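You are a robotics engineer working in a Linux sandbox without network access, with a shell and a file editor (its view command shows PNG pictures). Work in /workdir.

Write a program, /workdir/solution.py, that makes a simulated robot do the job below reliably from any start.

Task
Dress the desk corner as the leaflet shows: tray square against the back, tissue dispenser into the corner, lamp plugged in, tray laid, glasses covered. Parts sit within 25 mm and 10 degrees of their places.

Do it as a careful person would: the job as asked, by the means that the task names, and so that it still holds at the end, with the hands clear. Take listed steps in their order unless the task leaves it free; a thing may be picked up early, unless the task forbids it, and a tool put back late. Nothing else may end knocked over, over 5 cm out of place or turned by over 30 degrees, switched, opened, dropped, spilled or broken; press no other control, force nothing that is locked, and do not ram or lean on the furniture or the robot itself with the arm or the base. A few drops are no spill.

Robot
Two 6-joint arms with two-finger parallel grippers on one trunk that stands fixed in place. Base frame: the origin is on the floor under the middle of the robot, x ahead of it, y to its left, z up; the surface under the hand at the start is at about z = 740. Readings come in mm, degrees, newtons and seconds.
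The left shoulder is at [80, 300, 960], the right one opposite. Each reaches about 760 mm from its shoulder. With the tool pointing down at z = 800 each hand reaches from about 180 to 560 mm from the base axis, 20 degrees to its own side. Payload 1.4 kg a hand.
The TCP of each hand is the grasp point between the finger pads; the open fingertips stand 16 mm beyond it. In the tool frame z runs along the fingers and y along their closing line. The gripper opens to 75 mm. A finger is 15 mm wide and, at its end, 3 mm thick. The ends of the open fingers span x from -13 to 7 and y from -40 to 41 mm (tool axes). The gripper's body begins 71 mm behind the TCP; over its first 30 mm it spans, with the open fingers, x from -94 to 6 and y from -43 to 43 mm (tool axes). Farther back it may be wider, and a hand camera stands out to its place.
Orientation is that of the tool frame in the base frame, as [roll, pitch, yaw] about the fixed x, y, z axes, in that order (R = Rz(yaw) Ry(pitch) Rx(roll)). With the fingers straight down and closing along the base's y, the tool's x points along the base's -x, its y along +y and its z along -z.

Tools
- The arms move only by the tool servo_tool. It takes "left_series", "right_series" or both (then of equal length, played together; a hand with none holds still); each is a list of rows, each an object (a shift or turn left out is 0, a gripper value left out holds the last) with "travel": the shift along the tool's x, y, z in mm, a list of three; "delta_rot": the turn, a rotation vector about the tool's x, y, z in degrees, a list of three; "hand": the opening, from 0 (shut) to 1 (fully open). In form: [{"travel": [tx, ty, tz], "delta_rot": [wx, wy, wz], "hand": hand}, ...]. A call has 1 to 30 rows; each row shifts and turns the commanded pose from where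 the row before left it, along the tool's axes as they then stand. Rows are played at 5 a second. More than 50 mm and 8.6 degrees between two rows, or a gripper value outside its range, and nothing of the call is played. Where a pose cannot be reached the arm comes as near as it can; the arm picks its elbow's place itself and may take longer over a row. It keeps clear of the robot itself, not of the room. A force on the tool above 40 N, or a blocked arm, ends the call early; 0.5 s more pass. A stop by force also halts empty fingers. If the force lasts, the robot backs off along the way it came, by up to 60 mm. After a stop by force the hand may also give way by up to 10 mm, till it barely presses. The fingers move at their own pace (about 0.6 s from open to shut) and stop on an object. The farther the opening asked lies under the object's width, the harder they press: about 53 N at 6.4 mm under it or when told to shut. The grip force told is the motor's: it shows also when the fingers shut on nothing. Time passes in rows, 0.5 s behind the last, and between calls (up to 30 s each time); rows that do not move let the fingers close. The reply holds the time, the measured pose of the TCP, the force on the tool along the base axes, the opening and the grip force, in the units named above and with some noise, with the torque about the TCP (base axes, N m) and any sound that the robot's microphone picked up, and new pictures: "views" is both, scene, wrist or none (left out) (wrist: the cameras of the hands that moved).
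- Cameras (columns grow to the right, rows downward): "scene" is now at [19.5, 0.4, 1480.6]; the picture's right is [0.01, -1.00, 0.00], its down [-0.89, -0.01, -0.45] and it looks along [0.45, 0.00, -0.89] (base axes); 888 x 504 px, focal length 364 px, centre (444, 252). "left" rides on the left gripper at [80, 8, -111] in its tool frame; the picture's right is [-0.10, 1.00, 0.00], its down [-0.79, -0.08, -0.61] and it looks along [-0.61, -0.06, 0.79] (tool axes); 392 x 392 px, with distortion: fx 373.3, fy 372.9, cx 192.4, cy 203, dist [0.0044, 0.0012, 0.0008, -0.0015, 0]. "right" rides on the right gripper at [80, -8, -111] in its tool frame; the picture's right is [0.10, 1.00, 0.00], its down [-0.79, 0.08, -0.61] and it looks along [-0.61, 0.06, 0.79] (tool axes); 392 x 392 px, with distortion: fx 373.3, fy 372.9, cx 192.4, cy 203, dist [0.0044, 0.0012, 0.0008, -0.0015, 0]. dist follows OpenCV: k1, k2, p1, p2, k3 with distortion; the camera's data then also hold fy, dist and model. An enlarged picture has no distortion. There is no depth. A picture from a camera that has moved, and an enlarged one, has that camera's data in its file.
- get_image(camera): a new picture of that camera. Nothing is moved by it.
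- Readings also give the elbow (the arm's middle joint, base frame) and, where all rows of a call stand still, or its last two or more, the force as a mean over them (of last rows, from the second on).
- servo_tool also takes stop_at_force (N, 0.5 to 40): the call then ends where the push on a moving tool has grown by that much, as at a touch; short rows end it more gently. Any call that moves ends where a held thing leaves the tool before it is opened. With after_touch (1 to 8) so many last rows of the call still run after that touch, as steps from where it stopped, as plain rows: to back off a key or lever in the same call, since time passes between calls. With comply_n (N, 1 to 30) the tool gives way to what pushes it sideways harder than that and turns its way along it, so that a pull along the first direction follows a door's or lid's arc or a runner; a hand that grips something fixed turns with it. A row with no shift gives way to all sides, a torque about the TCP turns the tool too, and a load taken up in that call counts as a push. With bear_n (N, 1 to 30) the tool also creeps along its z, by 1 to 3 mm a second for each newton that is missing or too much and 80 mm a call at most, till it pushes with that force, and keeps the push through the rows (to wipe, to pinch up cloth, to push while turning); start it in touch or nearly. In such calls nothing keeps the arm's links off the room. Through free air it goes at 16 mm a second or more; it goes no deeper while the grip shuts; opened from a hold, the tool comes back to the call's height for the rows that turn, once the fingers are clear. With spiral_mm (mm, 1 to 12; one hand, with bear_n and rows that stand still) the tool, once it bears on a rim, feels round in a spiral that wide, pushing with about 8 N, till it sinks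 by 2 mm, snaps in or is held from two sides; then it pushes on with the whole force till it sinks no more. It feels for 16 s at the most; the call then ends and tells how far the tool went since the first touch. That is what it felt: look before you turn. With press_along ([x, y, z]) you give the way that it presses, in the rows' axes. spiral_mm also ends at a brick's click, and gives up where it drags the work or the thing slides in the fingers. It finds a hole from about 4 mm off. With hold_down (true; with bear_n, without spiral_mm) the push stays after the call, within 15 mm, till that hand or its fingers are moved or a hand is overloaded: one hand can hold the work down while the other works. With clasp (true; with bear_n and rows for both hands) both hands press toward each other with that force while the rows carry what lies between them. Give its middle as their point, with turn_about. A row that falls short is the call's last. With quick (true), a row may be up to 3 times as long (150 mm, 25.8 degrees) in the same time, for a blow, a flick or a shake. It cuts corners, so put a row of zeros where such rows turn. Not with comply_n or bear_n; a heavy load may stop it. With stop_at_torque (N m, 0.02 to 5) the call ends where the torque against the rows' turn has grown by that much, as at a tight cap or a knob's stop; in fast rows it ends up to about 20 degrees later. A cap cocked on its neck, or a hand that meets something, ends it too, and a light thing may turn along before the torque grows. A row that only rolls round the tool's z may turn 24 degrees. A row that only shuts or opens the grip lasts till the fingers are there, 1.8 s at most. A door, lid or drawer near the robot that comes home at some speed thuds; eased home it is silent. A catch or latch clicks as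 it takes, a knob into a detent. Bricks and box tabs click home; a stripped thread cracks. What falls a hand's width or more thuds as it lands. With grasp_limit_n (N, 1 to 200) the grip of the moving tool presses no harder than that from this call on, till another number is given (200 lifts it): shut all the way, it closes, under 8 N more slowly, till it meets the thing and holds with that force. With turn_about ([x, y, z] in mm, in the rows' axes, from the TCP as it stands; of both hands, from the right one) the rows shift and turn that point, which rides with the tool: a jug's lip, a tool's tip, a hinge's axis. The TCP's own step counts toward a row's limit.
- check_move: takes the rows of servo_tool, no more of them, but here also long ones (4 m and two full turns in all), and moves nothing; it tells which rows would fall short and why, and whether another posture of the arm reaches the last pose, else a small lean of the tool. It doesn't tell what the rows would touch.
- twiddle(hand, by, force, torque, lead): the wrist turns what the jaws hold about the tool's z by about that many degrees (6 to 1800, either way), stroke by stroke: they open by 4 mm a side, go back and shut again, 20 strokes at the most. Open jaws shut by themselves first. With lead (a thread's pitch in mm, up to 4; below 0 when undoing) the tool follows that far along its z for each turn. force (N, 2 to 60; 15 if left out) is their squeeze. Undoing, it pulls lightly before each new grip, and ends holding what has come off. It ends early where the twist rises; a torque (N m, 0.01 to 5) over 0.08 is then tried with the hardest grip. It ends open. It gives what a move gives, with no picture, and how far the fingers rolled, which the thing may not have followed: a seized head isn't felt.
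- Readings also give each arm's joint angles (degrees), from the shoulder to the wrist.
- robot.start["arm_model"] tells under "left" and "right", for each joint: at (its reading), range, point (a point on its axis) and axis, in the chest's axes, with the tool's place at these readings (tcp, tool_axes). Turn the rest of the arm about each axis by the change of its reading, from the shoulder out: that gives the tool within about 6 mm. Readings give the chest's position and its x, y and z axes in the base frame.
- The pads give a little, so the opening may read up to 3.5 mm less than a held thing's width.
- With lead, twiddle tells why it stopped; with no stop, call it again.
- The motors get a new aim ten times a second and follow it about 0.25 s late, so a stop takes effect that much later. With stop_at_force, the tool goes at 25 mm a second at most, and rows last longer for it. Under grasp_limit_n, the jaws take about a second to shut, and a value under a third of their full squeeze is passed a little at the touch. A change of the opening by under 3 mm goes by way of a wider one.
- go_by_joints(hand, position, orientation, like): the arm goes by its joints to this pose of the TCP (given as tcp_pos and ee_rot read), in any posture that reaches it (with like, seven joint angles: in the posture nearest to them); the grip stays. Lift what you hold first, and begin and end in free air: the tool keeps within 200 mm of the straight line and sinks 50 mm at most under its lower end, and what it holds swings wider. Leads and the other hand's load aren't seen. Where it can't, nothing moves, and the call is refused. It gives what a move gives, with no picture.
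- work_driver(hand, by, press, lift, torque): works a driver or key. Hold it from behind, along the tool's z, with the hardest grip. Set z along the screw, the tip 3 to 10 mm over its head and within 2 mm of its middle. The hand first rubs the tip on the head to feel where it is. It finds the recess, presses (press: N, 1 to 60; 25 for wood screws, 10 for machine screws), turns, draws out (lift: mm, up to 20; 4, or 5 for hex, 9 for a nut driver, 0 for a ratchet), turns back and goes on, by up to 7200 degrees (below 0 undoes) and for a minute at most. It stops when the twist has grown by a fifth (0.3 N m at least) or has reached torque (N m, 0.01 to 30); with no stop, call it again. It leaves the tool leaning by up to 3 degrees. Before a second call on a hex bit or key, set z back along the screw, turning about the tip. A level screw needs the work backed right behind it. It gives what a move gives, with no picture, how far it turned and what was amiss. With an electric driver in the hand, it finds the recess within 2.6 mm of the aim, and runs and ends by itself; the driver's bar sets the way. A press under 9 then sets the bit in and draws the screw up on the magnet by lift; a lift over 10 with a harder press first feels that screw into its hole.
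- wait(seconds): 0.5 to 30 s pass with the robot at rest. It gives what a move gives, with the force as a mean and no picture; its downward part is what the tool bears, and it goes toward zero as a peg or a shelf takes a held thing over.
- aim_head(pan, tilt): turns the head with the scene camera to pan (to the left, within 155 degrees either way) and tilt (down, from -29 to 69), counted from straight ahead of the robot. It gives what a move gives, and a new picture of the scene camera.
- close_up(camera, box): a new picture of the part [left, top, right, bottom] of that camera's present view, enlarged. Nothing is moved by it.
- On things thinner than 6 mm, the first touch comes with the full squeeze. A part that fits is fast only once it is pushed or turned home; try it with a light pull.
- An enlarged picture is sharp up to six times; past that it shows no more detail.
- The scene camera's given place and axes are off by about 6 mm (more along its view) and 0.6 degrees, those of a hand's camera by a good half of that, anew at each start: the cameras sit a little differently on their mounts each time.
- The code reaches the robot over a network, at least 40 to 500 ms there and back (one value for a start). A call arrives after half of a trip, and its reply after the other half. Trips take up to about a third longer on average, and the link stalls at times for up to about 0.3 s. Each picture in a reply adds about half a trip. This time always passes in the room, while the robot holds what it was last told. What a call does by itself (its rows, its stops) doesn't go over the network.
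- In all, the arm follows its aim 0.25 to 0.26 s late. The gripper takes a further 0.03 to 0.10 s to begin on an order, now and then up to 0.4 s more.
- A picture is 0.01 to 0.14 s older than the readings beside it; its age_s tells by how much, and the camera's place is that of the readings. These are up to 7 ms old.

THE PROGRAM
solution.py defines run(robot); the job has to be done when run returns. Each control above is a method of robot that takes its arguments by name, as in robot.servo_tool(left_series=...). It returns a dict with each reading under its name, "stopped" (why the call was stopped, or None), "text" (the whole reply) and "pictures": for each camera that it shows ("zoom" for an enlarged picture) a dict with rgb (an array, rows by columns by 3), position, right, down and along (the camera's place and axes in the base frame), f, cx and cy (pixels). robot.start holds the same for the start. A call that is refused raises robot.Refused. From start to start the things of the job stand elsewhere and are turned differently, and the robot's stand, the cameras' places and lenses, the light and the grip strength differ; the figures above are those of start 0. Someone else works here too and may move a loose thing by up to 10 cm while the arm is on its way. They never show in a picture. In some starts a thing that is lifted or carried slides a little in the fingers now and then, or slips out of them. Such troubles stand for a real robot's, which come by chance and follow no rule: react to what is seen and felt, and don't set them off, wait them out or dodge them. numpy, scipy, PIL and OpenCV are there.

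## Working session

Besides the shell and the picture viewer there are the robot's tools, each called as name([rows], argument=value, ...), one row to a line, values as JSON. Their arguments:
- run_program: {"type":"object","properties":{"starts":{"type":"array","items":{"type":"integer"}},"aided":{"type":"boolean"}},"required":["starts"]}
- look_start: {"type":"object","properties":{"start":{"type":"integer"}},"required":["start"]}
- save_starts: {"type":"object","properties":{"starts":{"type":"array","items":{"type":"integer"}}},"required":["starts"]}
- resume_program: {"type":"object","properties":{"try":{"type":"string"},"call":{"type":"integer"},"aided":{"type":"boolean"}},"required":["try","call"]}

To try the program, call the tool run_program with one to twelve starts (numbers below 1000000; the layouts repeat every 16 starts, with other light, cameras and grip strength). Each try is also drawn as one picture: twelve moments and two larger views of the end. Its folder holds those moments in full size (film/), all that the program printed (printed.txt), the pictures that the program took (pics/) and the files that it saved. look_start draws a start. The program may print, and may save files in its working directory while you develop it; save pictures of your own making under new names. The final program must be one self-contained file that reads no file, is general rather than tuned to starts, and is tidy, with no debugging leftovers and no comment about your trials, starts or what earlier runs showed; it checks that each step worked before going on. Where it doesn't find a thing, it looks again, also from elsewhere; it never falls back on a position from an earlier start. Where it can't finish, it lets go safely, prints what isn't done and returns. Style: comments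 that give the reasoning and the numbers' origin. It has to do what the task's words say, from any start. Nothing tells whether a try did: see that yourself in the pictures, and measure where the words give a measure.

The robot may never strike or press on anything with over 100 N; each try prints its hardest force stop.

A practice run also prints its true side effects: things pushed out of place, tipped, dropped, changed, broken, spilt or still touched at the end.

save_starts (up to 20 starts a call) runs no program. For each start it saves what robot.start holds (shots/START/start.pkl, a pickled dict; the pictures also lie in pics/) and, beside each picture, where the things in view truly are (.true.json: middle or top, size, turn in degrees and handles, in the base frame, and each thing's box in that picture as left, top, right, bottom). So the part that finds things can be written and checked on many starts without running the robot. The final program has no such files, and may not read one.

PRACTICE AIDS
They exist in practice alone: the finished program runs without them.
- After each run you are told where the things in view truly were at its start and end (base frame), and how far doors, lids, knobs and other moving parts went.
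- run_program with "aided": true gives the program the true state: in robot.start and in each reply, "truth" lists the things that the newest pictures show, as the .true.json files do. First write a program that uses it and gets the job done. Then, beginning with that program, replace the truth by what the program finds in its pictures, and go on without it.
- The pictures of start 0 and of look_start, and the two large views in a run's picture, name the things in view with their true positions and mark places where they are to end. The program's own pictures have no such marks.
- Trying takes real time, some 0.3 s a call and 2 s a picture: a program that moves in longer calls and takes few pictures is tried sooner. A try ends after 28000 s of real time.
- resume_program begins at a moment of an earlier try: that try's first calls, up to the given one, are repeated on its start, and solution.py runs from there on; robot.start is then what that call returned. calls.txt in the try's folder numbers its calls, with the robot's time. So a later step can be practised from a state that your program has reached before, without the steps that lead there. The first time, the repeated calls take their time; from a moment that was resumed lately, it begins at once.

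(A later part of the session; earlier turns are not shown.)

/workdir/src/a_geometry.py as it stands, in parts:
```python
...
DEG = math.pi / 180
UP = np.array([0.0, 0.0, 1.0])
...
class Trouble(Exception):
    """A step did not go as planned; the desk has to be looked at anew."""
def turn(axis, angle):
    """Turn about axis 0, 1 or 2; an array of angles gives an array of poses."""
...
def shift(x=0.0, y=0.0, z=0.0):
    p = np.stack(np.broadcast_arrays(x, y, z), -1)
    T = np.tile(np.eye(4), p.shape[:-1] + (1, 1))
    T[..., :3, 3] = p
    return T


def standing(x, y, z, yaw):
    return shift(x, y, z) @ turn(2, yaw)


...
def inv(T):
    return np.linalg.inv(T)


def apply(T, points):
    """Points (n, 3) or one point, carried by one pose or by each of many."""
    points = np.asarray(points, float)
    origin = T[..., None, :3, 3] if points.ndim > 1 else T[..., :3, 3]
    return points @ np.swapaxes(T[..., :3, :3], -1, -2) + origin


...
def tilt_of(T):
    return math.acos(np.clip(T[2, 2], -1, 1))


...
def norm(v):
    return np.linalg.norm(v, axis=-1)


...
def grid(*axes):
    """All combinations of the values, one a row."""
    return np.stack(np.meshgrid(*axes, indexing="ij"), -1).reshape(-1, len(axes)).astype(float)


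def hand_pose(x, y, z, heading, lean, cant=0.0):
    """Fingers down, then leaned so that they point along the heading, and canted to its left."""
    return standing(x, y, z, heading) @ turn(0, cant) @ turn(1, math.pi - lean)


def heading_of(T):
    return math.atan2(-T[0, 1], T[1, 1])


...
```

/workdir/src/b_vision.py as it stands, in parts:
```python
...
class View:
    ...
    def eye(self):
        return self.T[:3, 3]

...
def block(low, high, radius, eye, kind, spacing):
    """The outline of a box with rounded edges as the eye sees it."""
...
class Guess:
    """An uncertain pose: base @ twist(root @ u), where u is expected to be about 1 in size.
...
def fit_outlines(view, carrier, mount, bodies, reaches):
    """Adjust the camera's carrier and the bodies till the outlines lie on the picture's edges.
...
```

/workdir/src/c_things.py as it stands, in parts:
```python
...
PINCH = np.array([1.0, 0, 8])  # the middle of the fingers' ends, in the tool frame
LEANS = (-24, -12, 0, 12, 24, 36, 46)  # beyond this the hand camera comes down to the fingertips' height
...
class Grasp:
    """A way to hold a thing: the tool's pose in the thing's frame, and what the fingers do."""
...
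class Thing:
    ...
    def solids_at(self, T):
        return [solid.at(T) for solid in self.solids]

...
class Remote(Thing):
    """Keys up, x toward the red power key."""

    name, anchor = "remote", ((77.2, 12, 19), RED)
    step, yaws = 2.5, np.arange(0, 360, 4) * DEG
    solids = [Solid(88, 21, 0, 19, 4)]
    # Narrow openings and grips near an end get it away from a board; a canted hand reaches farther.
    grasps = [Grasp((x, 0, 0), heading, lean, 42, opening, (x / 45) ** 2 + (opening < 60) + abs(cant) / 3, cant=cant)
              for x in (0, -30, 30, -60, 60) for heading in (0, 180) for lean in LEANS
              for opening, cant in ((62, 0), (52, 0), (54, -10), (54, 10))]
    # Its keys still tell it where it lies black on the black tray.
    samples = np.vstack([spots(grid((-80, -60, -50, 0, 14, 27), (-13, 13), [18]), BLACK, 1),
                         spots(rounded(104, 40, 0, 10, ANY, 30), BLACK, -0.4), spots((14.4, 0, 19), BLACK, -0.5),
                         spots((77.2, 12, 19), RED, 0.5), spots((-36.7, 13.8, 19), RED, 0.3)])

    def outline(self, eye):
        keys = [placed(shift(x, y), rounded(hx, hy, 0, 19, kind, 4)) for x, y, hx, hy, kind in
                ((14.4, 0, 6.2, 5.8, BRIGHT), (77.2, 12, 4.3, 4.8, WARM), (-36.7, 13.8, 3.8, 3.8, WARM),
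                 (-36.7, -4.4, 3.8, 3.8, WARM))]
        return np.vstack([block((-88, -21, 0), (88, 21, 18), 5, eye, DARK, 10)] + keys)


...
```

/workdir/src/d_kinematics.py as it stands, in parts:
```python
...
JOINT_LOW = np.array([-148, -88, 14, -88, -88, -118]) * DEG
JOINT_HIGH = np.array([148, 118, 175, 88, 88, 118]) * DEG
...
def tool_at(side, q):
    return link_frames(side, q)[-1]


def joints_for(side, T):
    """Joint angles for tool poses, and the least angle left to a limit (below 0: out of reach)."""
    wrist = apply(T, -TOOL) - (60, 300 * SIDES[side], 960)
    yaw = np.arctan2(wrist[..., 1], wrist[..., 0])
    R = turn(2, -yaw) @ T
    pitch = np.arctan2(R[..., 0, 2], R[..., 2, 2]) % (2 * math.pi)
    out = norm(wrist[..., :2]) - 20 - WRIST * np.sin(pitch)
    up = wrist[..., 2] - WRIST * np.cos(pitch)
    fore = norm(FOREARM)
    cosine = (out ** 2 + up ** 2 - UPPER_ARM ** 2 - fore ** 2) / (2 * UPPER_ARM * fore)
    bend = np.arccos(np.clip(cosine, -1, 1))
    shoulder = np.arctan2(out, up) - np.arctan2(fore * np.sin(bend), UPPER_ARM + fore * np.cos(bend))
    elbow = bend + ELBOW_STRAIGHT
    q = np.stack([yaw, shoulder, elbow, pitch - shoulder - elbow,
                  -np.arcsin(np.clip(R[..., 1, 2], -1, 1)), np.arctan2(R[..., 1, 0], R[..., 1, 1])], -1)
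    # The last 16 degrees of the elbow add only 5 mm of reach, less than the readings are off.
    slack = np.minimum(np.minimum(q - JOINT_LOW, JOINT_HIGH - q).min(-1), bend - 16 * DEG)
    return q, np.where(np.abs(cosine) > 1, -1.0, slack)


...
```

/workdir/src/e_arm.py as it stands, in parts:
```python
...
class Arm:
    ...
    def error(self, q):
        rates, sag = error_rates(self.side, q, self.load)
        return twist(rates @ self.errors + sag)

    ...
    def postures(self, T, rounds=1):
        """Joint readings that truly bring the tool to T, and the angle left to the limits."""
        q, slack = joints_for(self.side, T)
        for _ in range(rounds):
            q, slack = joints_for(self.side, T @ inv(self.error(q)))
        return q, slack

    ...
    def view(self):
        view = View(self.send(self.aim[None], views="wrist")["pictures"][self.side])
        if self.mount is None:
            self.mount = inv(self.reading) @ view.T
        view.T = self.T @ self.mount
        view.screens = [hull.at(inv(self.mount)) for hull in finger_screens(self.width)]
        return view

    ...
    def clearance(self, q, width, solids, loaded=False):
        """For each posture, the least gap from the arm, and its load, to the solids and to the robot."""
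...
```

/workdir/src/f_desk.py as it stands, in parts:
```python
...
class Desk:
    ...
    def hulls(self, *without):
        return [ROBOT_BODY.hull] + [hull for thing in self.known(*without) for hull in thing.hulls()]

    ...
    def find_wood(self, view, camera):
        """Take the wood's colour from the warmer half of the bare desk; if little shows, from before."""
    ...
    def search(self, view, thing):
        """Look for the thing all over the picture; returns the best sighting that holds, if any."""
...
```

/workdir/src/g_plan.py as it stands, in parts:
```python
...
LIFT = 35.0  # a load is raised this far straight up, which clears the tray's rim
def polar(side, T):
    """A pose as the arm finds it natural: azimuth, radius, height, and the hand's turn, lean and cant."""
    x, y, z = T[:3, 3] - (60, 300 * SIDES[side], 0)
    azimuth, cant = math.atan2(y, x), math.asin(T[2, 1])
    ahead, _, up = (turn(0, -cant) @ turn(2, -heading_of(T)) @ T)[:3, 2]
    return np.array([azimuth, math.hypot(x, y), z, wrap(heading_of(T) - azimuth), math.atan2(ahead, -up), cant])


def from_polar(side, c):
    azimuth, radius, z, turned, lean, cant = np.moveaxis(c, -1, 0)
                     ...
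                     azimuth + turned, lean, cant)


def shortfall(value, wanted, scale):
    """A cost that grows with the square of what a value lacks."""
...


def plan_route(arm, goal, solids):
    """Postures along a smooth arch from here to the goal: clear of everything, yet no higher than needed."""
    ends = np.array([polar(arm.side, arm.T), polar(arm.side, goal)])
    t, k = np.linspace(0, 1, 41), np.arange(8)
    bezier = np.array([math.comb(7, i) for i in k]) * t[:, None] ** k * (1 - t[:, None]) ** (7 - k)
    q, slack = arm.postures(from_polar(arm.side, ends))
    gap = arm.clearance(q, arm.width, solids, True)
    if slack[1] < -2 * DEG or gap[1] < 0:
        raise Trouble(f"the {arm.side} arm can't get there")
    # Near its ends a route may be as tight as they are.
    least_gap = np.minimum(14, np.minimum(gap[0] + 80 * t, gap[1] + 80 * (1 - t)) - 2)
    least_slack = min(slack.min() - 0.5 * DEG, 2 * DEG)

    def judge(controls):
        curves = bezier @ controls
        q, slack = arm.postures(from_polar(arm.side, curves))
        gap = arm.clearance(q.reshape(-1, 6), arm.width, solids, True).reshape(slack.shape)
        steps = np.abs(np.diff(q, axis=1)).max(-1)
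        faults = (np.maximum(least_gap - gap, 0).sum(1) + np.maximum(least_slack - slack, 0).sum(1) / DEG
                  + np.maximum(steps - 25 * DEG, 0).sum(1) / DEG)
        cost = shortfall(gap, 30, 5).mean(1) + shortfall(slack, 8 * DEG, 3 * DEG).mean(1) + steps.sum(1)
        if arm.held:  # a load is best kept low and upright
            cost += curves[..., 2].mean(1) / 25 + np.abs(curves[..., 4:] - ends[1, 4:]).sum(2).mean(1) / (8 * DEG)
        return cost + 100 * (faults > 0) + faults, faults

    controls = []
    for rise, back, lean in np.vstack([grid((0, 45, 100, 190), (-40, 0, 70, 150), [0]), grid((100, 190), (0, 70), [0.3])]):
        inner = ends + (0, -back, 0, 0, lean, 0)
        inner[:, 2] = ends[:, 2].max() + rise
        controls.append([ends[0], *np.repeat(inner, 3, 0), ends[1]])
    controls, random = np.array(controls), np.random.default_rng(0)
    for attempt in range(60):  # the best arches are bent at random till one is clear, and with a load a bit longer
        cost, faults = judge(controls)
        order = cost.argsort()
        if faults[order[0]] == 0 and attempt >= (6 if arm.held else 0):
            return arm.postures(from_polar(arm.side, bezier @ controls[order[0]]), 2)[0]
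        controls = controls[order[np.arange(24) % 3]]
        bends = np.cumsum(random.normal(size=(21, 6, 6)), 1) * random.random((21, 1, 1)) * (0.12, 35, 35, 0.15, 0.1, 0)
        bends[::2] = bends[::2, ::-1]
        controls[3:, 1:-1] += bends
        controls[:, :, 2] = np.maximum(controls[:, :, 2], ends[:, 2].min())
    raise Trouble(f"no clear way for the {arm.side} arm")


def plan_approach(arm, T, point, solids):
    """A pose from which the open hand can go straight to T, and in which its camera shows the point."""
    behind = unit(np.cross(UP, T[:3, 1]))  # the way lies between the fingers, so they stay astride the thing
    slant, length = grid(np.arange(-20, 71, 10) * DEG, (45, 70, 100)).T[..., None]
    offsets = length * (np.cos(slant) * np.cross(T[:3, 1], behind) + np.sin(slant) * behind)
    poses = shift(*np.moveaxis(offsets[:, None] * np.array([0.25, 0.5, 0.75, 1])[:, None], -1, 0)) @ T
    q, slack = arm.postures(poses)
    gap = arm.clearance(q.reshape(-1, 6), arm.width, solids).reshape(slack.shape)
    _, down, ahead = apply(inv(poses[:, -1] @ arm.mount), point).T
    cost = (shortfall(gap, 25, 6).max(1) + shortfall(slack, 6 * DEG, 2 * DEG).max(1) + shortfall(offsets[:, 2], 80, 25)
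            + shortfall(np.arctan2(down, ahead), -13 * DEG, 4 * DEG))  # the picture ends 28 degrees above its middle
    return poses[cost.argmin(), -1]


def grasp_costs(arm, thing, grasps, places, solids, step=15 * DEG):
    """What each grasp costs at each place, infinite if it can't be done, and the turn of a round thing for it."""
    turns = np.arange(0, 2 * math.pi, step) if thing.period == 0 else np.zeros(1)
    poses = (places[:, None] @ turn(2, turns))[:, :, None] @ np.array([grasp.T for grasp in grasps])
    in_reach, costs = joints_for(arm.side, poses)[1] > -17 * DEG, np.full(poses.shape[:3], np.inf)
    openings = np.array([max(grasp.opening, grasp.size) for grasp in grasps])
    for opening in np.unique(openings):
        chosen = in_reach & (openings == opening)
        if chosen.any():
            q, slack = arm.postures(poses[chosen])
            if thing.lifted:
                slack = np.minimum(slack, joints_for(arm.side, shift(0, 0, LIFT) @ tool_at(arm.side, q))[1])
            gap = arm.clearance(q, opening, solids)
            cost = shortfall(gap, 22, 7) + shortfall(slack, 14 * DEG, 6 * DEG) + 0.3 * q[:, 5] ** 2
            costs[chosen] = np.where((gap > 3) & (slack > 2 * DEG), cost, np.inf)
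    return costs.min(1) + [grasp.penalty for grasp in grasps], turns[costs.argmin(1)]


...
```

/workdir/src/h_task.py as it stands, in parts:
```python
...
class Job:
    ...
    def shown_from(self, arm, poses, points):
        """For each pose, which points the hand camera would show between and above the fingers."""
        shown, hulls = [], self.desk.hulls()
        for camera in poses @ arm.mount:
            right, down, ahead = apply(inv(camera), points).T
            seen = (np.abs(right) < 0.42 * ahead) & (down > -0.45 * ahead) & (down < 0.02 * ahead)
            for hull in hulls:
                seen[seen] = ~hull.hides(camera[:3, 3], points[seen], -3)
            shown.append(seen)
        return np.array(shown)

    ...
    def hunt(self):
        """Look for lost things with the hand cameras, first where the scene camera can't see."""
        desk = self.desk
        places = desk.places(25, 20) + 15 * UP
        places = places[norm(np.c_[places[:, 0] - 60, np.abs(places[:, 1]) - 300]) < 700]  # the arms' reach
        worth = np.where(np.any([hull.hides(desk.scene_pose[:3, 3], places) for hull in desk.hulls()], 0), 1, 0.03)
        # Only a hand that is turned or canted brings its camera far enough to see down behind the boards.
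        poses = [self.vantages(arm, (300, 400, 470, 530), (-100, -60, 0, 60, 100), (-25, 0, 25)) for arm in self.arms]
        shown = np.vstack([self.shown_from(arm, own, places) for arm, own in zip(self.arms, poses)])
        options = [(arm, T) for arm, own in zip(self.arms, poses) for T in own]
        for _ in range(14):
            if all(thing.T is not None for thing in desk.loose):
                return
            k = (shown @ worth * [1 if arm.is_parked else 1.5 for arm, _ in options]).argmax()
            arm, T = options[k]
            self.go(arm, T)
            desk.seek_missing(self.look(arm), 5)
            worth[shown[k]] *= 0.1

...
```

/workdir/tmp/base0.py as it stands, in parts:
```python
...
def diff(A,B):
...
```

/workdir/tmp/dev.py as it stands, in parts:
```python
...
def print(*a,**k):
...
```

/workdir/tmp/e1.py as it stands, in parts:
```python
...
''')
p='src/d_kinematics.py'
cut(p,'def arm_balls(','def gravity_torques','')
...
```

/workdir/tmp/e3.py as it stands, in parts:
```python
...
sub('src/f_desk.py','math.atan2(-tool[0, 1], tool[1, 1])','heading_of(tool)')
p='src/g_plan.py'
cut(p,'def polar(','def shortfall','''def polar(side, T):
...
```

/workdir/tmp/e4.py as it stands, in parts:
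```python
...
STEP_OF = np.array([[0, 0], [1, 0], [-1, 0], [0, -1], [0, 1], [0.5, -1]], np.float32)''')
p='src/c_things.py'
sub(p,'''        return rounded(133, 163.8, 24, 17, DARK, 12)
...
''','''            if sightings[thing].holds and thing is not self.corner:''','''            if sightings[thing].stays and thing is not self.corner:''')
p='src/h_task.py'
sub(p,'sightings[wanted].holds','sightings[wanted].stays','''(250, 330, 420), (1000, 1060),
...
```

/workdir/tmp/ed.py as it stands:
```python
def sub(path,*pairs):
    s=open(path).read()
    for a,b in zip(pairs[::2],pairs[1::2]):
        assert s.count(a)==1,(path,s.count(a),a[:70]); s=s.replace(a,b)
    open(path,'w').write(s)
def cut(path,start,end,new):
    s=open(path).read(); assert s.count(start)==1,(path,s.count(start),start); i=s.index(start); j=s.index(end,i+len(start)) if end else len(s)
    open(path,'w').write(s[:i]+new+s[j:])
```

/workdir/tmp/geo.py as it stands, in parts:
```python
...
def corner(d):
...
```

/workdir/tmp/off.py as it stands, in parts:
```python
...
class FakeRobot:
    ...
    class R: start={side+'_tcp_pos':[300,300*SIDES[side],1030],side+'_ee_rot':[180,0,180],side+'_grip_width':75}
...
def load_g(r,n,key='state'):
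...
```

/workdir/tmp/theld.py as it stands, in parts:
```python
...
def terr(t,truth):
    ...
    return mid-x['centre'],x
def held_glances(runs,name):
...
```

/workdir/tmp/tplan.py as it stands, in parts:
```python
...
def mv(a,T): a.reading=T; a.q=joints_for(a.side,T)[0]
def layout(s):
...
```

```bash
cd /workdir/tmp; cat > q2.py <<'E'
from tplan import *
for s in (4,13,9):
    j=layout(s); d=j.desk; a=j.arms[0]; R=d.remote; solids=d.corner.solids_at(d.corner.T)
    C=grid(range(-80,81,10),(0,180),range(-60,61,15),(-36,-24,-12,0,12,24,36,46),range(-20,21,5))
    T=R.T@hand_pose(C[:,0],0*C[:,0],0*C[:,0],(C[:,1]+C[:,2])*DEG,C[:,3]*DEG,C[:,4]*DEG)@shift(*-PINCH)
    op=np.minimum(42/np.cos(C[:,2]*DEG)+np.abs(np.tan(C[:,2]*DEG))*15+10,75)
    tips=np.stack([apply(T@shift(0*op,sy*op/2,0*op),np.array((x,0,z))) for x,z in ((6.5,15.5),(-12,8)) for sy in (-1,1)],1)
    T=shift(0,0,742.5-tips[...,2].min(1))@T
    ok=joints_for('left',T)[1]>-17*DEG; C,T,op=C[ok],T[ok],op[ok]
    q,slack=a.postures(T); gap=np.zeros(len(T))
    for o in np.unique(op): gap[op==o]=a.clearance(q[op==o],o,solids)
    print(s,len(T))
    for sk in (0,15,30,45,60):
      for cm in (10,20):
        m=(np.abs(C[:,2])==sk)&(np.abs(C[:,4])<=cm)&(np.abs(C[:,0])<=70)
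        if not m.any(): continue
        v=np.where(m,np.minimum(gap,slack/DEG),-99); k=v.argmax(); print('  skew',sk,'cant<=',cm,C[k],'gap %.0f slack %.0f'%(gap[k],slack[k]/DEG),q[k]/DEG)
E
python3 q2.py
```

```text
4 9511
  skew 0 cant<= 10 [70.  0.  0.  0.  5.] gap 1 slack 8 [-2.9 72.6 38.  63.2 -1.5 72.1]
  skew 0 cant<= 20 [70.  0.  0.  0.  5.] gap 1 slack 8 [-2.9 72.6 38.  63.2 -1.5 72.1]
  skew 15 cant<= 10 [ 60.   0. -15.   0.   0.] gap -2 slack 1 [-1.6 76.3 30.8 71.5  0.  88.4]
  skew 15 cant<= 20 [ 60.   0. -15.   0.   0.] gap -2 slack 1 [-1.6 76.3 30.8 71.5  0.  88.4]
  skew 30 cant<= 10 [ 70. 180. -30.  12.   0.] gap -4 slack -0 [  3.   76.2  29.6  69.  -11.4 -71.6]
  skew 30 cant<= 20 [ 70. 180. -30.  12.   0.] gap -4 slack -0 [  3.   76.2  29.6  69.  -11.4 -71.6]
  skew 45 cant<= 10 [10.  0. 45. 12. -5.] gap -11 slack -1 [ 9.4 76.3 28.7 67.2 11.4 38.3]
  skew 45 cant<= 20 [10.  0. 45. 12. -5.] gap -11 slack -1 [ 9.4 76.3 28.7 67.2 11.4 38.3]
  skew 60 cant<= 10 [-30.   0.  60.  12.   0.] gap -10 slack 17 [12.6 67.6 47.1 53.1  5.5 27.1]
  skew 60 cant<= 20 [ 0.  0. 60.  0. 20.] gap -10 slack -9 [  2.   80.9  21.2  70.4 -19.1  18. ]
13 3637
  skew 0 cant<= 10 [-40. 180.   0.  46. -10.] gap 10 slack 5 [ 25.8  77.   34.5  43.  -41.7 -70.3]
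  skew 0 cant<= 20 [-70. 180.   0.  36. -20.] gap 22 slack 22 [ 32.6  68.   51.7  26.6 -26.5 -67.3]
  skew 15 cant<= 10 [-70. 180. -15.  36. -10.] gap 7 slack 8 [ 33.   74.1  38.1  35.7 -22.7 -50. ]
  skew 15 cant<= 20 [ 20. 180.  15.  12. -20.] gap 22 slack 23 [ 29.5  65.6  52.3  39.8 -10.8 -86.7]
  skew 30 cant<= 10 [-70. 180. -30.  36. -10.] gap 18 slack 18 [ 34.9  69.4  48.2  25.6 -13.5 -35.1]
  skew 30 cant<= 20 [ 10. 180.  30. -12. -20.] gap 25 slack 24 [ 36.6  66.7  54.3  36.5  10.5 -94.2]
  skew 45 cant<= 10 [-60. 180. -45.  36. -10.] gap 29 slack 24 [ 35.9  66.9  53.5  20.8  -4.  -22. ]
  skew 45 cant<= 20 [-60. 180. -45.  36. -20.] gap 34 slack 31 [ 38.7  63.7  60.9  13.3   5.1 -25.8]
  skew 60 cant<= 10 [-30. 180. -60.  36. -10.] gap 28 slack 29 [ 34.9  64.2  58.8  18.2   4.5 -10.8]
  skew 60 cant<= 20 [-40.   0.  60.  36.  20.] gap 38 slack 36 [35.7 61.2 65.3 15.1 18.7 55. ]
9 11530
  skew 0 cant<= 10 [-60. 180.   0.  12. -10.] gap 15 slack 18 [34.1 66.9 48.  56.  13.7 20.1]
  skew 0 cant<= 20 [-70. 180.   0.  24. -20.] gap 27 slack 32 [38.4 60.8 62.  41.  27.5 18.5]
  skew 15 cant<= 10 [-70. 180. -15.  24. -10.] gap 15 slack 32 [35.6 60.2 62.  42.6 22.2 33.7]
  skew 15 cant<= 20 [-70. 180. -15.  36. -20.] gap 28 slack 40 [40.6 58.1 69.7 33.6 37.4 31.2]
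  skew 30 cant<= 10 [-70. 180. -30.  46. -10.] gap 18 slack 45 [41.4 54.6 79.7 23.3 43.  46.9]
  skew 30 cant<= 20 [-60. 180. -30.  36. -20.] gap 23 slack 24 [41.  65.6 53.6 54.6 40.4 50.7]
  skew 45 cant<= 10 [ 70. 180. -45.  46.  10.] gap 21 slack 36 [ 51.4  32.4 123.5   7.5  44.8  82.2]
  skew 45 cant<= 20 [ 70.   0. -45. -24.  15.] gap 23 slack 26 [ 54.8  49.6  93.6  49.9  24.6 -92.3]
  skew 60 cant<= 10 [-50.   0. -60. -24.   5.] gap 21 slack 23 [ 44.6  69.2  53.2  62.5  23.8 -87.2]
  skew 60 cant<= 20 [ 30. 180.  60.   0. -20.] gap 22 slack 57 [ 45.3  44.7  93.4  31.3  17.8 -28.2]
```

```bash
cd /workdir; cat > tmp/p.py <<'E'
from ed import *
sub('src/c_things.py','''    grasps = [Grasp((x, 0, 0), heading, lean, 42, opening, (x / 45) ** 2 + (opening < 60) + abs(cant) / 3, cant=cant)
              for x in (0, -30, 30, -60, 60) for heading in (0, 180) for lean in LEANS
              for opening, cant in ((62, 0), (52, 0), (54, -10), (54, 10))]
''','''    grasps = [Grasp((x, 0, 0), heading, lean, 42, opening, (x / 45) ** 2 + 12 / (opening - 44) + abs(cant) / 3, cant=cant)
              for x in (0, -30, 30, -55, 55, -78, 78) for heading in (0, 180) for lean in LEANS
              for opening, cant in ((62, 0), (52, 0), (48, 0), (48, -5), (48, 5), (54, -10), (54, 10))]
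''')
sub('src/g_plan.py','(np.cos(slant) * np.cross(T[:3, 1], behind) + np.sin(slant) * behind)','(np.cos(slant) * UP + np.sin(slant) * behind)',
'(45, 70, 100)','(30, 45, 70, 100)','(0.12, 35, 35, 0.15, 0.1, 0)','(0.12, 35, 35, 0.15, 0.1, 0.06)',
'(gap > 3) & (slack > 2 * DEG)','(gap > 0) & (slack > -2 * DEG)','slack[1] < -2 * DEG or gap[1] < 0','slack[1] < -6 * DEG or gap[1] < -4')
sub('src/h_task.py','''            shown.append(seen)
''','''            shown.append(seen * np.minimum(400 / np.maximum(ahead, 1), 1) ** 2)  # beyond 400 mm things get small
''','worth[shown[k]] *= 0.1','worth *= 1 - 0.9 * shown[k]','which points the hand camera would show','how well the hand camera would show each point')
E
PYTHONPATH=tmp python3 tmp/p.py; cd tmp;  (python3 tplan.py 4 9 > p1.txt 2>&1 & python3 tplan.py 13 > p2.txt 2>&1; wait); cat p1.txt p2.txt
```

```text
4 20s L:tray[-129.   -3.] n31 c1 | L:tis g8 c4^42 | L:lam g13 c8^108 | L:bot g4 c1^53 | R:bot g5 c1^124 | L(329,708):rem g617 c29!!no clear way for the left arm | L:rem g21 c1^190 | L:tum g4 c0^73 | R:tum g5 c1^59 | L:cov g2 c4^124 | R:cov g0 c4^128
9 16s L(375,699):tis g3 c1^205 | L:tray[129. -46.] n24 c8 | R:tray[129. -46.] n31 c1 | L:tis g3 c4^209 | L:lam g13 c8^99 | L:bot g5 c1^53 | R:bot g4 c1^66 | L(375,654):rem g369 c22^78 | L:rem g21 c2^212 | R:tum g4 c0^58 | R:tum g2 c0^51 | L:cov g4 c4^125 | R:cov g0 c4^128
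13 13s L:tray[   1. -160.] n31 c0 | L:tis g8 c4^42 | L:lam g13 c8^140 | L:bot g5 c1^55 | R:bot g4 c1^55 | L(375,699):rem g292 c30^226 | L:rem g21 c2^194 | R:tum g4 c0^64 | R:tum g2 c0^49 | L:cov g3 c4^125 | R:cov g1 c4^126
```

```bash
cd /workdir/tmp; cat > q2.py <<'E'
from tplan import *
j=layout(4); d=j.desk; a=j.arms[0]; R=d.remote
solids=d.solids(R)
c,_=grasp_costs(a,R,R.grasps,R.T[None],solids)
for k in c[0].argsort()[:8]:
    g=R.grasps[k]; T=R.T@g.T; q,sl=a.postures(T[None],2)
    print(k,'%.1f'%c[0,k],polar('left',T)*(57.3,1,1,57.3,57.3,57.3),g.opening,'gap %.1f slack %.1f'%(a.clearance(q,g.opening,solids)[0],sl[0]/DEG))
g=R.grasps[c[0].argmin()]; T=R.T@g.T; a.width=g.opening
H=plan_approach(a,T,apply(T,PINCH),solids); q,sl=a.postures(H[None],2); print((H-T)[:3,3],a.clearance(q,g.opening,solids),sl/DEG)
try: plan_route(a,H,d.solids()); print('ok')
except Trouble as e: print(e)
E
python3 q2.py
```

```text
618 16.7 [  1.6 532.8 759.3 -76.6  24.    0. ] 48 gap 3.3 slack 9.4
617 16.8 [  1.6 532.8 759.3 -76.6  24.    0. ] 52 gap 1.4 slack 9.4
613 17.2 [  1.4 532.5 761.  -76.4  12.    5. ] 48 gap 1.2 slack 18.6
606 20.1 [  1.2 532.9 760.  -76.2   0.    5. ] 48 gap 5.2 slack 5.4
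601 21.9 [  1.1 532.7 760.8 -76.1 -12.   10. ] 54 gap 1.2 slack 5.5
664 inf [  1.3 534.9 763.5 103.7  12.   10. ] 54 gap -22.2 slack -57.3
665 inf [  1.1 533.9 759.3 103.9  24.    0. ] 62 gap -23.4 slack -57.3
666 inf [  1.1 533.9 759.3 103.9  24.    0. ] 52 gap -19.8 slack -57.3
[ 1.3 -5.  29.5] [4.6] [5.1]
ok
```

```bash
cd /workdir; cat > tmp/p.py <<'E'
from ed import *
sub('src/d_kinematics.py','''    slack = np.minimum(np.minimum(q - JOINT_LOW, JOINT_HIGH - q).min(-1), bend - 16 * DEG)
    return q, np.where(np.abs(cosine) > 1, -1.0, slack)
''','''    stretch = bend - 16 * DEG - 5 * np.maximum(np.abs(cosine) - 1, 0)
    return q, np.minimum(np.minimum(q - JOINT_LOW, JOINT_HIGH - q).min(-1), stretch)
''')
sub('src/g_plan.py','joints_for(arm.side, poses)[1] > -17 * DEG','joints_for(arm.side, poses)[1] > -35 * DEG')
cut('src/g_plan.py','def plan_route','def plan_approach','''def plan_route(arm, goal, solids):
    """Postures along a smooth arch from here to the goal: clear of everything, yet no higher than needed."""
    def margins(curves):
        q, slack = arm.postures(from_polar(arm.side, curves))
        return q, slack, arm.clearance(q.reshape(-1, 6), arm.width, solids, True).reshape(slack.shape)

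    ends = np.array([polar(arm.side, arm.T), polar(arm.side, goal)])
    t, k = np.linspace(0, 1, 41), np.arange(8)
    bezier = np.array([math.comb(7, i) for i in k]) * t[:, None] ** k * (1 - t[:, None]) ** (7 - k)
    _, slack, gap = margins(ends)
    if slack[1] < -6 * DEG or gap[1] < -4:
        raise Trouble(f"the {arm.side} arm can't get there")
    # Near its ends a route may be as tight as they are.
    least_gap = np.minimum(14, np.minimum(gap[0] + 60 * t, gap[1] + 60 * (1 - t)) - 2)
    least_slack = min(slack.min() - 0.5 * DEG, 2 * DEG)
    unit_step = np.array([0.2 * DEG, 1, 1, 0.3 * DEG, 0.3 * DEG, 0.15 * DEG])

    def lacks(slack, gap, spare=0):
        return np.maximum(np.concatenate([least_gap - gap, (least_slack - slack) / DEG], -1) + spare, 0)

    def judge(controls):
        curves = bezier @ controls
        q, slack, gap = margins(curves)
        steps = np.abs(np.diff(q, axis=1)).max(-1)
        faults = lacks(slack, gap).sum(1) + np.maximum(steps - 25 * DEG, 0).sum(1) / DEG
        cost = shortfall(gap, 30, 5).mean(1) + shortfall(slack, 8 * DEG, 3 * DEG).mean(1) + steps.sum(1)
        if arm.held:  # a load is best kept low and upright
            cost += curves[..., 2].mean(1) / 25 + np.abs(curves[..., 4:] - ends[1, 4:]).sum(2).mean(1) / (8 * DEG)
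        return cost + 100 * (faults > 0) + faults, faults

    def mends(control):
        """Gauss-Newton steps, from bold to timid, that bend an arch away from where it is too tight."""
        lack = lacks(*margins(bezier @ control + np.vstack([0 * unit_step, np.diag(unit_step)])[:, None])[1:], 2)
        J = (np.tile(bezier[:, 1:-1], (2, 1))[..., None] * (lack[1:] - lack[0]).T[:, None]).reshape(-1, 36)
        return [-np.linalg.solve(J.T @ J + damping * np.eye(36), J.T @ lack[0]).reshape(6, 6) * unit_step
                for damping in (0.01, 0.1, 1)]

    controls = []
    for rise, back, lean in np.vstack([grid((0, 45, 100, 190), (-40, 0, 70, 150), [0]),
                                       grid((100, 190), (0, 70), [0.3])]):
        inner = ends + (0, -back, 0, 0, lean, 0)
        inner[:, 2] = ends[:, 2].max() + rise
        controls.append([ends[0], *np.repeat(inner, 3, 0), ends[1]])
    controls, random = np.array(controls), np.random.default_rng(0)
    for attempt in range(60):  # the best arches are bent till one is clear, and with a load a bit longer
        cost, faults = judge(controls)
        order = cost.argsort()
        if faults[order[0]] == 0 and attempt >= (6 if arm.held else 0):
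            return arm.postures(from_polar(arm.side, bezier @ controls[order[0]]), 2)[0]
        controls = controls[order[np.arange(24) % 3]]
        bends = np.cumsum(random.normal(size=(21, 6, 6)), 1) * 35 * random.random((21, 1, 1)) ** 2 * unit_step
        bends[::2] = bends[::2, ::-1]
        bends[:9] = np.stack([mends(control) for control in controls[:3]], 1).reshape(9, 6, 6)
        controls[3:, 1:-1] += bends
        controls[:, :, 2] = np.maximum(controls[:, :, 2], ends[:, 2].min())
    raise Trouble(f"no clear way for the {arm.side} arm")


''')
E
PYTHONPATH=tmp python3 tmp/p.py; cd tmp; cat > q2.py <<'E'
from tplan import *
j=layout(4); d=j.desk; a=j.arms[0]; R=d.remote
solids=d.solids(R)
c,_=grasp_costs(a,R,R.grasps,R.T[None],solids)
for k in c[0].argsort()[:5]:
    g=R.grasps[k]; T=R.T@g.T
    mv(a,tool_at(a.side,a.postures(shift(0,0,LIFT)@T,2)[0])); a.held,a.hold,a.width=R,inv(g.T),g.size
    t0=time.time()
    for P in (standing(400,300,775,-75*DEG),standing(400,150,775,-120*DEG)):
      try:
        q=plan_route(a,P@g.T,solids); T=tool_at('left',q)@a.error(q); gap=a.clearance(q,42,solids,True)
        print(k,'ok %.1f'%(time.time()-t0),gap[:12],T[:,2,3].max())
        if k==618:
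            for x in T[:24:2]: print('    ',polar('left',x)*(57.3,1,1,57.3,57.3,57.3))
      except Trouble as e: print(k,e)
E
python3 q2.py
```

```text
618 ok 1.0 [ 1.6  1.2  4.6  8.7  7.2  8.4 21.7 33.2 38.  38.  38.  38. ] 990.7454024243368
     [  1.6 532.8 794.3 -76.6  24.   -0. ]
     [ -3.4 521.2 866.3 -83.5  23.7   2.6]
     [ -5.5 504.7 915.5 -85.8  23.4   4. ]
     [ -5.7 486.5 948.1 -85.4  23.1   4.6]
     [ -5.1 468.2 968.7 -83.3  22.8   4.6]
     [ -4.1 450.4 980.9 -80.5  22.6   4.4]
     [ -3.3 433.2 987.4 -77.5  22.5   4. ]
     [ -2.8 416.5 990.2 -74.5  22.5   3.5]
     [ -2.8 400.  990.7 -71.8  22.5   3.1]
     [ -3.3 383.7 989.9 -69.4  22.5   2.7]
     [ -4.1 368.  988.2 -67.3  22.6   2.4]
     [ -5.2 353.3 985.6 -65.6  22.7   2.1]
618 ok 2.3 [ 1.6  1.6  5.5  8.3  8.5  9.8 10.1 14.2 21.3 27.4 32.1 36.3] 971.6065421792774
     [  1.6 532.8 794.3 -76.6  24.   -0. ]
     [ -0.5 523.3 859.  -80.4  20.1   2.3]
     [ -1.9 512.  902.5 -83.2  18.3   3.8]
     [ -3.1 499.6 930.8 -85.1  17.9   4.6]
     [ -4.2 486.5 948.6 -86.2  18.4   4.8]
     [ -5.4 472.3 959.2 -86.6  19.4   4.7]
     [ -7.1 456.9 965.3 -86.6  20.6   4.3]
     [ -9.2 440.4 968.6 -86.4  21.8   3.7]
     [-11.8 422.8 970.4 -86.   22.8   3.1]
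     [-14.8 404.8 971.3 -85.7  23.6   2.5]
     [-18.1 386.8 971.6 -85.4  24.1   1.8]
     [-21.5 369.8 971.3 -85.2  24.5   1.3]
617 ok 1.1 [ 1.6  1.2  4.6  8.7  7.2  8.4 21.7 33.2 38.  38.  38.  38. ] 990.7454024243368
617 ok 2.3 [ 1.6  1.6  5.5  8.3  8.5  9.8 10.1 14.2 21.3 27.4 32.1 36.3] 971.6065421792774
613 ok 1.0 [ 1.6  2.4  4.4 12.8 15.3 13.6 10.8 11.9 18.5 25.  30.  33.6] 974.784094641223
613 ok 2.2 [ 1.6  1.9  4.6 12.3 12.6 10.8 10.2 14.5 22.2 29.4 35.2 38. ] 980.4159140934167
606 ok 1.0 [ 1.6  1.5  3.1  7.2 11.2  9.3  8.7 17.8 26.6 33.4 38.  38. ] 978.5476770207316
606 ok 2.2 [ 1.6  2.3  3.3  9.4 10.1  9.8  9.5 15.9 22.9 28.8 33.6 37.2] 975.6457644657272
601 ok 0.9 [ 1.6  2.6  7.1 15.5 21.2 21.9 22.4 25.3 28.1 30.6 32.7 34.9] 975.6489855851873
601 ok 2.3 [ 1.6  1.7  3.1 11.3 17.3 17.  15.6 17.4 22.  26.5 30.8 34.7] 985.0994790014037
```

```bash
cd /workdir/tmp; cat theld.py t3.py
```

```text
from off import *
import re,os
NAMES={'tray':'guest tray','tissue dispenser':'tissue dispenser','bottle':'mini water bottle','lamp':'plug-in lamp','cover':'glass cover','remote':'television handset','tumbler':'small tumbler'}
def terr(t,truth):
    tr=[x for x in truth if x['name']==NAMES.get(t.name)]
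    if not tr or t.T is None: return None,None
    mid=apply(t.T,(1.6 if t.name=='lamp' else 0,0,(t.skin[:,2].max())/2))
    x=min(tr,key=lambda x:norm(np.array(x['centre'])-mid))
    return mid-x['centre'],x
def held_glances(runs,name):
    for r in runs:
        for l in open(rundir(r)+'/dev.txt'):
            m=re.match(r'#\d+ g(\d+) ',l)
            if m and '*'+name[:3] in l: yield r,int(m[1])
def offset(r):
    f=sorted(glob.glob(rundir(r)+'/s*.pkl'))[1]; d,v,G=load_s(r,int(f[-7:-4]),'after')
    return np.median([e for e,_ in (terr(t,G['truth']) for t in d.loose) if e is not None],0)*(1,1,0)
RUNS=sorted(os.path.basename(p) for p in glob.glob('/workdir/runs/02[12]_*') if not p.endswith('022_start4'))
def residuals(view,T,parts,hulls,reach=4):
    out=[]
    eye=apply(inv(T),view.eye)
    for E in parts(eye):
        E=placed(T,E); E=E[view.sees(E[:,:3],hulls)]
        if len(E)==0: out.append((np.nan,0)); continue
        px,nm=in_picture(view,E); miss,cl=seek_edges(view,px,nm,E[:,9].astype(int),reach)
        ok=cl>.5
        out.append((np.median(miss[ok]*view.local(E[ok,:3])[:,2]/view.f) if ok.sum()>1 else np.nan, ok.mean()))
    return np.array(out)
from theld import *
rs=np.random.default_rng(1)
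for name in ['cover','bottle','tumbler','remote','lamp','tissue dispenser']:
    H=[];t0=time.time()
    for r in RUNS[1:]:
        off=offset(r)
        for _,n in list(held_glances([r],name))[::1 if name in('remote','tissue dispenser') else 2]:
            d,a,G=load_g(r,n); v=a.view(); d.find_wood(v,a.side); s=d.look_at_load(v,a); e,x=terr(a.held,G['truth']); T=a.held.T
            if e is None: continue
            tl=abs(tilt_of(T)/DEG-abs(x['tilt']-(90 if name=='lamp' else 0)))
            pinch=standing(*apply(a.T,PINCH),heading_of(a.T)); sl=(rs.uniform(0,14),rs.uniform(-20,20))
            a.held.T=pinch@turn(1,sl[1]*DEG)@shift(0,0,sl[0])@inv(pinch)@T; s2=d.look_at_load(v,a)
            H.append((s.guess.share,norm(e-off),tl,norm(apply(a.held.T,a.held.skin)-apply(T,a.held.skin)).max() if a.held.period else norm(apply(a.held.T,[(0,0,0),(0,0,17)])-apply(T,[(0,0,0),(0,0,17)])).max()))
            if H[-1][1]>3 or tl>3 or H[-1][3]>4 or H[-1][0]<.7: print('  ',r,n,np.round(H[-1],2),np.round(sl),round(s2.guess.share,2))
    H=np.array(H); np.set_printoptions(precision=2); print(name,len(H),H.mean(0),H.min(0)[0],H.max(0)[1:],'%.2fs'%((time.time()-t0)/len(H)))
```

```bash
cd /workdir/tmp; cat > t5.py <<'E'
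from theld import *
RR=sorted(os.path.basename(p) for p in glob.glob('/workdir/runs/02[124]_*'))
out=[]
for name in sys.argv[1:]:
    for r in RR:
        for _,n in held_glances([r],name):
            d,a,G=load_g(r,n); 
            if not a.held or not a.held.lifted: continue
            v=a.view(); d.find_wood(v,a.side); thing=a.held; tool=a.T; pinch=standing(*apply(tool,PINCH),heading_of(tool))
            def fitted(sunk, swung, reaches):
                T = pinch @ shift(0, 0, -sunk) @ turn(1, swung * DEG) @ inv(pinch) @ thing.T
                axes, point = (inv(T) @ pinch)[:3, :3], (inv(T) @ pinch)[:3, 3]
                rates = np.block([[axes, np.cross(point, axes.T).T], [np.zeros((3, 3)), axes]])
                guess = Guess(T, rates * thing.play, thing.outline, d.hulls(thing))
                fit_outlines(v, Guess(v.T, np.zeros(6)), np.eye(4), [guess], reaches)
                return guess
            T0=thing.T.copy(); e0,x=terr(thing,G['truth'])
            if e0 is None: continue
            tt=abs(x['tilt']-(90 if name=='lamp' else 0))
            b=fitted(0,0,(7,4,3,2.5))
            if b.share>=.85 and norm(e0)<5 and abs(tilt_of(T0)/DEG-tt)<3: continue
            alts=[(fitted(*s,(20,13,8,4,3,2.5)),s) for s in grid((0,6,12,19),(-27,-18,-9,0,9,18,27))]
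            g,s=max(alts,key=lambda k:k[0].share)
            def E(T): thing.T=T; return '%.0fmm %.0fd'%(norm(terr(thing,G['truth'])[0]),tilt_of(T)/DEG)
            print(name[:3],r,n,'true tilt',tt,'| prior',E(T0),'| base %.2f n%d'%(b.share,b.seen),E(b.T),'| alt %.2f n%d'%(g.share,g.seen),E(g.T),s,flush=True)
E
(python3 t5.py lamp remote > p1.txt 2>&1 & python3 t5.py bottle tumbler 'tissue dispenser' cover > p2.txt 2>&1; wait); wc -l p1.txt p2.txt; cat p1.txt | cut -c1-130 | head -70
```

```text
   54 p1.txt
   87 p2.txt
  141 total
lam 021_start3 28 true tilt 0 | prior 6mm 0d | base 0.98 n65 5mm 0d | alt 0.98 n65 5mm 0d [0. 0.]
lam 021_start3 30 true tilt 1 | prior 5mm 0d | base 0.98 n65 4mm 0d | alt 0.98 n66 4mm 0d [6. 0.]
lam 022_start1 38 true tilt 0 | prior 5mm 1d | base 0.65 n63 5mm 1d | alt 0.81 n68 4mm 18d [ 0. 18.]
lam 022_start1 39 true tilt 0 | prior 4mm 0d | base 0.81 n64 4mm 1d | alt 0.84 n64 4mm 1d [0. 0.]
lam 022_start2 30 true tilt 2 | prior 4mm 0d | base 0.54 n67 5mm 0d | alt 0.97 n66 4mm 1d [0. 0.]
lam 022_start3 28 true tilt 0 | prior 3mm 0d | base 0.80 n64 4mm 0d | alt 0.86 n67 2mm 17d [ 0. 18.]
lam 024_start10 21 true tilt 0 | prior 2mm 0d | base 0.79 n56 3mm 1d | alt 0.82 n52 3mm 18d [ 0. 18.]
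lam 024_start10 22 true tilt 18 | prior 4mm 0d | base 0.76 n52 5mm 0d | alt 0.86 n59 5mm 18d [  6. -18.]
lam 024_start11 29 true tilt 7 | prior 17mm 0d | base 0.47 n64 16mm 0d | alt 1.00 n72 1mm 9d [12. -9.]
lam 024_start12 31 true tilt 0 | prior 2mm 0d | base 0.80 n65 4mm 0d | alt 0.97 n66 3mm 0d [0. 0.]
lam 024_start14 30 true tilt 0 | prior 3mm 0d | base 0.83 n64 3mm 0d | alt 0.85 n72 3mm 9d [ 0. -9.]
lam 024_start14 31 true tilt 9 | prior 3mm 0d | base 0.89 n73 4mm 0d | alt 0.97 n64 1mm 10d [0. 9.]
lam 024_start14 32 true tilt 10 | prior 4mm 1d | base 0.90 n73 4mm 0d | alt 0.98 n64 1mm 10d [0. 9.]
lam 024_start14 33 true tilt 9 | prior 5mm 0d | base 0.88 n73 5mm 0d | alt 0.95 n65 3mm 9d [0. 9.]
lam 024_start14 34 true tilt 10 | prior 2mm 0d | base 0.89 n73 2mm 0d | alt 0.98 n65 2mm 10d [0. 9.]
lam 024_start14 35 true tilt 10 | prior 3mm 0d | base 0.88 n73 3mm 0d | alt 1.00 n64 0mm 10d [0. 9.]
lam 024_start14 36 true tilt 8 | prior 4mm 1d | base 0.90 n73 4mm 1d | alt 1.00 n65 2mm 8d [0. 9.]
lam 024_start14 37 true tilt 10 | prior 2mm 0d | base 0.88 n73 2mm 0d | alt 0.98 n66 2mm 10d [0. 9.]
lam 024_start14 38 true tilt 10 | prior 2mm 0d | base 0.89 n74 2mm 0d | alt 1.00 n66 1mm 10d [0. 9.]
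lam 024_start14 39 true tilt 10 | prior 3mm 0d | base 0.76 n72 1mm 0d | alt 0.82 n58 3mm 18d [ 0. 18.]
lam 024_start14 44 true tilt 0 | prior 4mm 0d | base 0.77 n67 3mm 1d | alt 0.80 n66 4mm 1d [6. 0.]
lam 024_start14 45 true tilt 0 | prior 2mm 0d | base 0.78 n69 3mm 0d | alt 0.84 n71 1mm 9d [ 0. -9.]
lam 024_start14 46 true tilt 9 | prior 1mm 0d | base 0.89 n56 3mm 0d | alt 1.00 n66 1mm 9d [0. 9.]
lam 024_start14 47 true tilt 9 | prior 2mm 0d | base 0.91 n56 2mm 1d | alt 0.98 n65 1mm 9d [0. 9.]
lam 024_start14 48 true tilt 8 | prior 2mm 0d | base 0.89 n57 2mm 0d | alt 0.97 n67 0mm 9d [0. 9.]
lam 024_start14 49 true tilt 5 | prior 6mm 3d | base 0.86 n57 6mm 3d | alt 0.97 n67 4mm 6d [0. 9.]
lam 024_start14 50 true tilt 6 | prior 3mm 2d | base 0.86 n57 3mm 2d | alt 0.99 n67 2mm 7d [6. 9.]
lam 024_start14 51 true tilt 7 | prior 3mm 0d | base 0.86 n58 3mm 0d | alt 0.98 n66 2mm 9d [0. 9.]
lam 024_start14 52 true tilt 6 | prior 3mm 1d | base 0.77 n57 3mm 1d | alt 0.83 n67 3mm 8d [6. 9.]
lam 024_start14 57 true tilt 0 | prior 0mm 0d | base 0.85 n66 2mm 0d | alt 0.85 n66 2mm 0d [0. 0.]
lam 024_start14 58 true tilt 1 | prior 1mm 0d | base 0.80 n64 3mm 0d | alt 0.91 n67 1mm 0d [0. 0.]
lam 024_start4 26 true tilt 0 | prior 3mm 0d | base 0.73 n64 3mm 0d | alt 0.85 n66 2mm 18d [ 0. 18.]
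lam 024_start4 27 true tilt 17 | prior 3mm 0d | base 0.73 n48 2mm 0d | alt 0.86 n65 5mm 1d [0. 0.]
lam 024_start4 28 true tilt 18 | prior 4mm 0d | base 0.83 n66 4mm 0d | alt 0.81 n74 1mm 27d [  6. -27.]
lam 024_start4 29 true tilt 18 | prior 4mm 0d | base 0.78 n68 4mm 0d | alt 0.79 n68 4mm 0d [0. 0.]
lam 024_start4 30 true tilt 18 | prior 5mm 0d | base 0.81 n68 5mm 1d | alt 0.83 n66 4mm 19d [  0. -18.]
lam 024_start4 31 true tilt 18 | prior 3mm 1d | base 0.82 n67 4mm 1d | alt 0.80 n67 2mm 19d [  6. -18.]
lam 024_start4 32 true tilt 18 | prior 4mm 1d | base 0.88 n67 4mm 1d | alt 0.87 n67 4mm 1d [0. 0.]
lam 024_start4 33 true tilt 17 | prior 5mm 0d | base 0.85 n67 5mm 0d | alt 0.81 n64 4mm 18d [  6. -18.]
lam 024_start4 34 true tilt 18 | prior 4mm 0d | base 0.90 n67 4mm 1d | alt 0.88 n67 4mm 1d [0. 0.]
lam 024_start4 35 true tilt 18 | prior 4mm 0d | base 0.86 n67 4mm 0d | alt 0.86 n67 4mm 0d [0. 0.]
rem 022_start1 65 true tilt 2 | prior 7mm 0d | base 0.44 n73 4mm 1d | alt 0.83 n73 2mm 3d [0. 0.]
rem 022_start2 51 true tilt 0 | prior 4mm 0d | base 0.80 n77 4mm 0d | alt 0.76 n77 4mm 0d [6. 0.]
rem 022_start3 56 true tilt 0 | prior 4mm 0d | base 0.73 n71 4mm 0d | alt 0.80 n73 3mm 1d [6. 0.]
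rem 022_start5 81 true tilt 0 | prior 1mm 0d | base 0.83 n71 1mm 0d | alt 0.84 n70 1mm 0d [6. 0.]
rem 022_start6 64 true tilt 1 | prior 3mm 0d | base 0.72 n77 4mm 1d | alt 0.77 n77 5mm 1d [6. 0.]
rem 024_start10 44 true tilt 0 | prior 3mm 0d | base 0.83 n69 3mm 0d | alt 0.83 n69 3mm 0d [6. 0.]
rem 024_start10 50 true tilt 0 | prior 4mm 0d | base 0.85 n70 4mm 0d | alt 0.85 n70 4mm 0d [6. 0.]
rem 024_start12 52 true tilt 0 | prior 5mm 0d | base 0.82 n49 5mm 0d | alt 0.88 n49 5mm 0d [6. 0.]
rem 024_start14 80 true tilt 0 | prior 1mm 0d | base 0.76 n72 1mm 0d | alt 0.76 n72 1mm 0d [0. 0.]
rem 024_start14 81 true tilt 1 | prior 6mm 0d | base 0.77 n71 3mm 1d | alt 0.83 n71 4mm 0d [6. 0.]
rem 024_start15 44 true tilt 0 | prior 3mm 0d | base 0.71 n74 3mm 0d | alt 0.74 n74 3mm 0d [ 0. -9.]
rem 024_start7 43 true tilt 1 | prior 3mm 0d | base 0.81 n72 3mm 0d | alt 0.81 n72 3mm 0d [6. 0.]
rem 024_start8 43 true tilt 1 | prior 5mm 0d | base 0.83 n54 3mm 1d | alt 0.94 n54 3mm 1d [0. 9.]
```

```bash
cd /workdir/tmp; python3 - <<'E'
import re
n=0
for l in open('p2.txt'):
    m=re.search(r'true tilt (\S+) \| prior (\d+)mm (\d+)d \| base (\S+) n(\d+) (\d+)mm (\d+)d \| alt (\S+) n(\d+) (\d+)mm (\d+)d',l)
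    tt,pe,pt,bs,bn,be,bt,as_,an,ae,at=map(float,m.groups())
    if bs<.7 or (1.05-as_)<.65*(1.05-bs) or be>5 or abs(bt-tt)>3: print(l[:130].rstrip())
E
```

```text
bot 021_start0 39 true tilt 8 | prior 7mm 0d | base 0.56 n85 7mm 1d | alt 0.62 n87 7mm 5d [  0. -18.]
bot 022_start1 47 true tilt 1 | prior 2mm 0d | base 0.68 n83 2mm 1d | alt 0.68 n83 2mm 1d [ 0. -9.]
bot 022_start2 45 true tilt 8 | prior 7mm 0d | base 0.59 n83 7mm 0d | alt 0.67 n88 7mm 4d [ 6. -9.]
bot 024_start10 30 true tilt 0 | prior 3mm 0d | base 0.67 n84 3mm 1d | alt 0.67 n84 3mm 1d [0. 9.]
bot 024_start10 31 true tilt 1 | prior 6mm 0d | base 0.76 n84 6mm 0d | alt 0.78 n84 6mm 1d [0. 9.]
bot 024_start10 36 true tilt 0 | prior 6mm 0d | base 0.71 n93 5mm 1d | alt 0.92 n83 5mm 1d [0. 0.]
bot 024_start10 37 true tilt 0 | prior 6mm 0d | base 0.86 n84 6mm 0d | alt 0.86 n84 6mm 0d [ 0. -9.]
bot 024_start11 37 true tilt 1 | prior 4mm 0d | base 0.29 n84 5mm 3d | alt 0.79 n81 2mm 1d [0. 0.]
bot 024_start12 39 true tilt 1 | prior 4mm 0d | base 0.82 n84 6mm 1d | alt 0.82 n84 6mm 1d [  0. -18.]
bot 024_start12 40 true tilt 1 | prior 7mm 0d | base 0.83 n84 7mm 1d | alt 0.83 n84 7mm 1d [ 6. -9.]
tum 022_start5 86 true tilt 0 | prior 2mm 0d | base 0.68 n47 2mm 0d | alt 0.71 n48 1mm 2d [  0. -18.]
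tum 024_start10 56 true tilt 3 | prior 6mm 0d | base 0.77 n48 6mm 1d | alt 0.80 n46 6mm 2d [0. 9.]
tum 024_start8 50 true tilt 2 | prior 6mm 0d | base 0.74 n48 6mm 0d | alt 0.74 n46 5mm 1d [0. 9.]
cov 022_start3 77 true tilt 18 | prior 5mm 0d | base 0.30 n70 5mm 2d | alt 0.80 n65 3mm 18d [ 0. 27.]
cov 022_start3 78 true tilt 18 | prior 6mm 0d | base 0.32 n69 4mm 2d | alt 0.80 n65 3mm 18d [ 0. 27.]
cov 022_start3 79 true tilt 18 | prior 6mm 0d | base 0.32 n70 6mm 3d | alt 0.80 n66 3mm 18d [ 0. 18.]
cov 022_start3 80 true tilt 18 | prior 6mm 0d | base 0.31 n70 5mm 4d | alt 0.80 n66 3mm 18d [ 0. 27.]
cov 022_start3 81 true tilt 18 | prior 5mm 0d | base 0.11 n68 3mm 2d | alt 0.79 n66 3mm 18d [ 0. 18.]
cov 024_start8 62 true tilt 0 | prior 6mm 0d | base 0.78 n67 6mm 1d | alt 0.78 n67 6mm 1d [  0. -18.]
```

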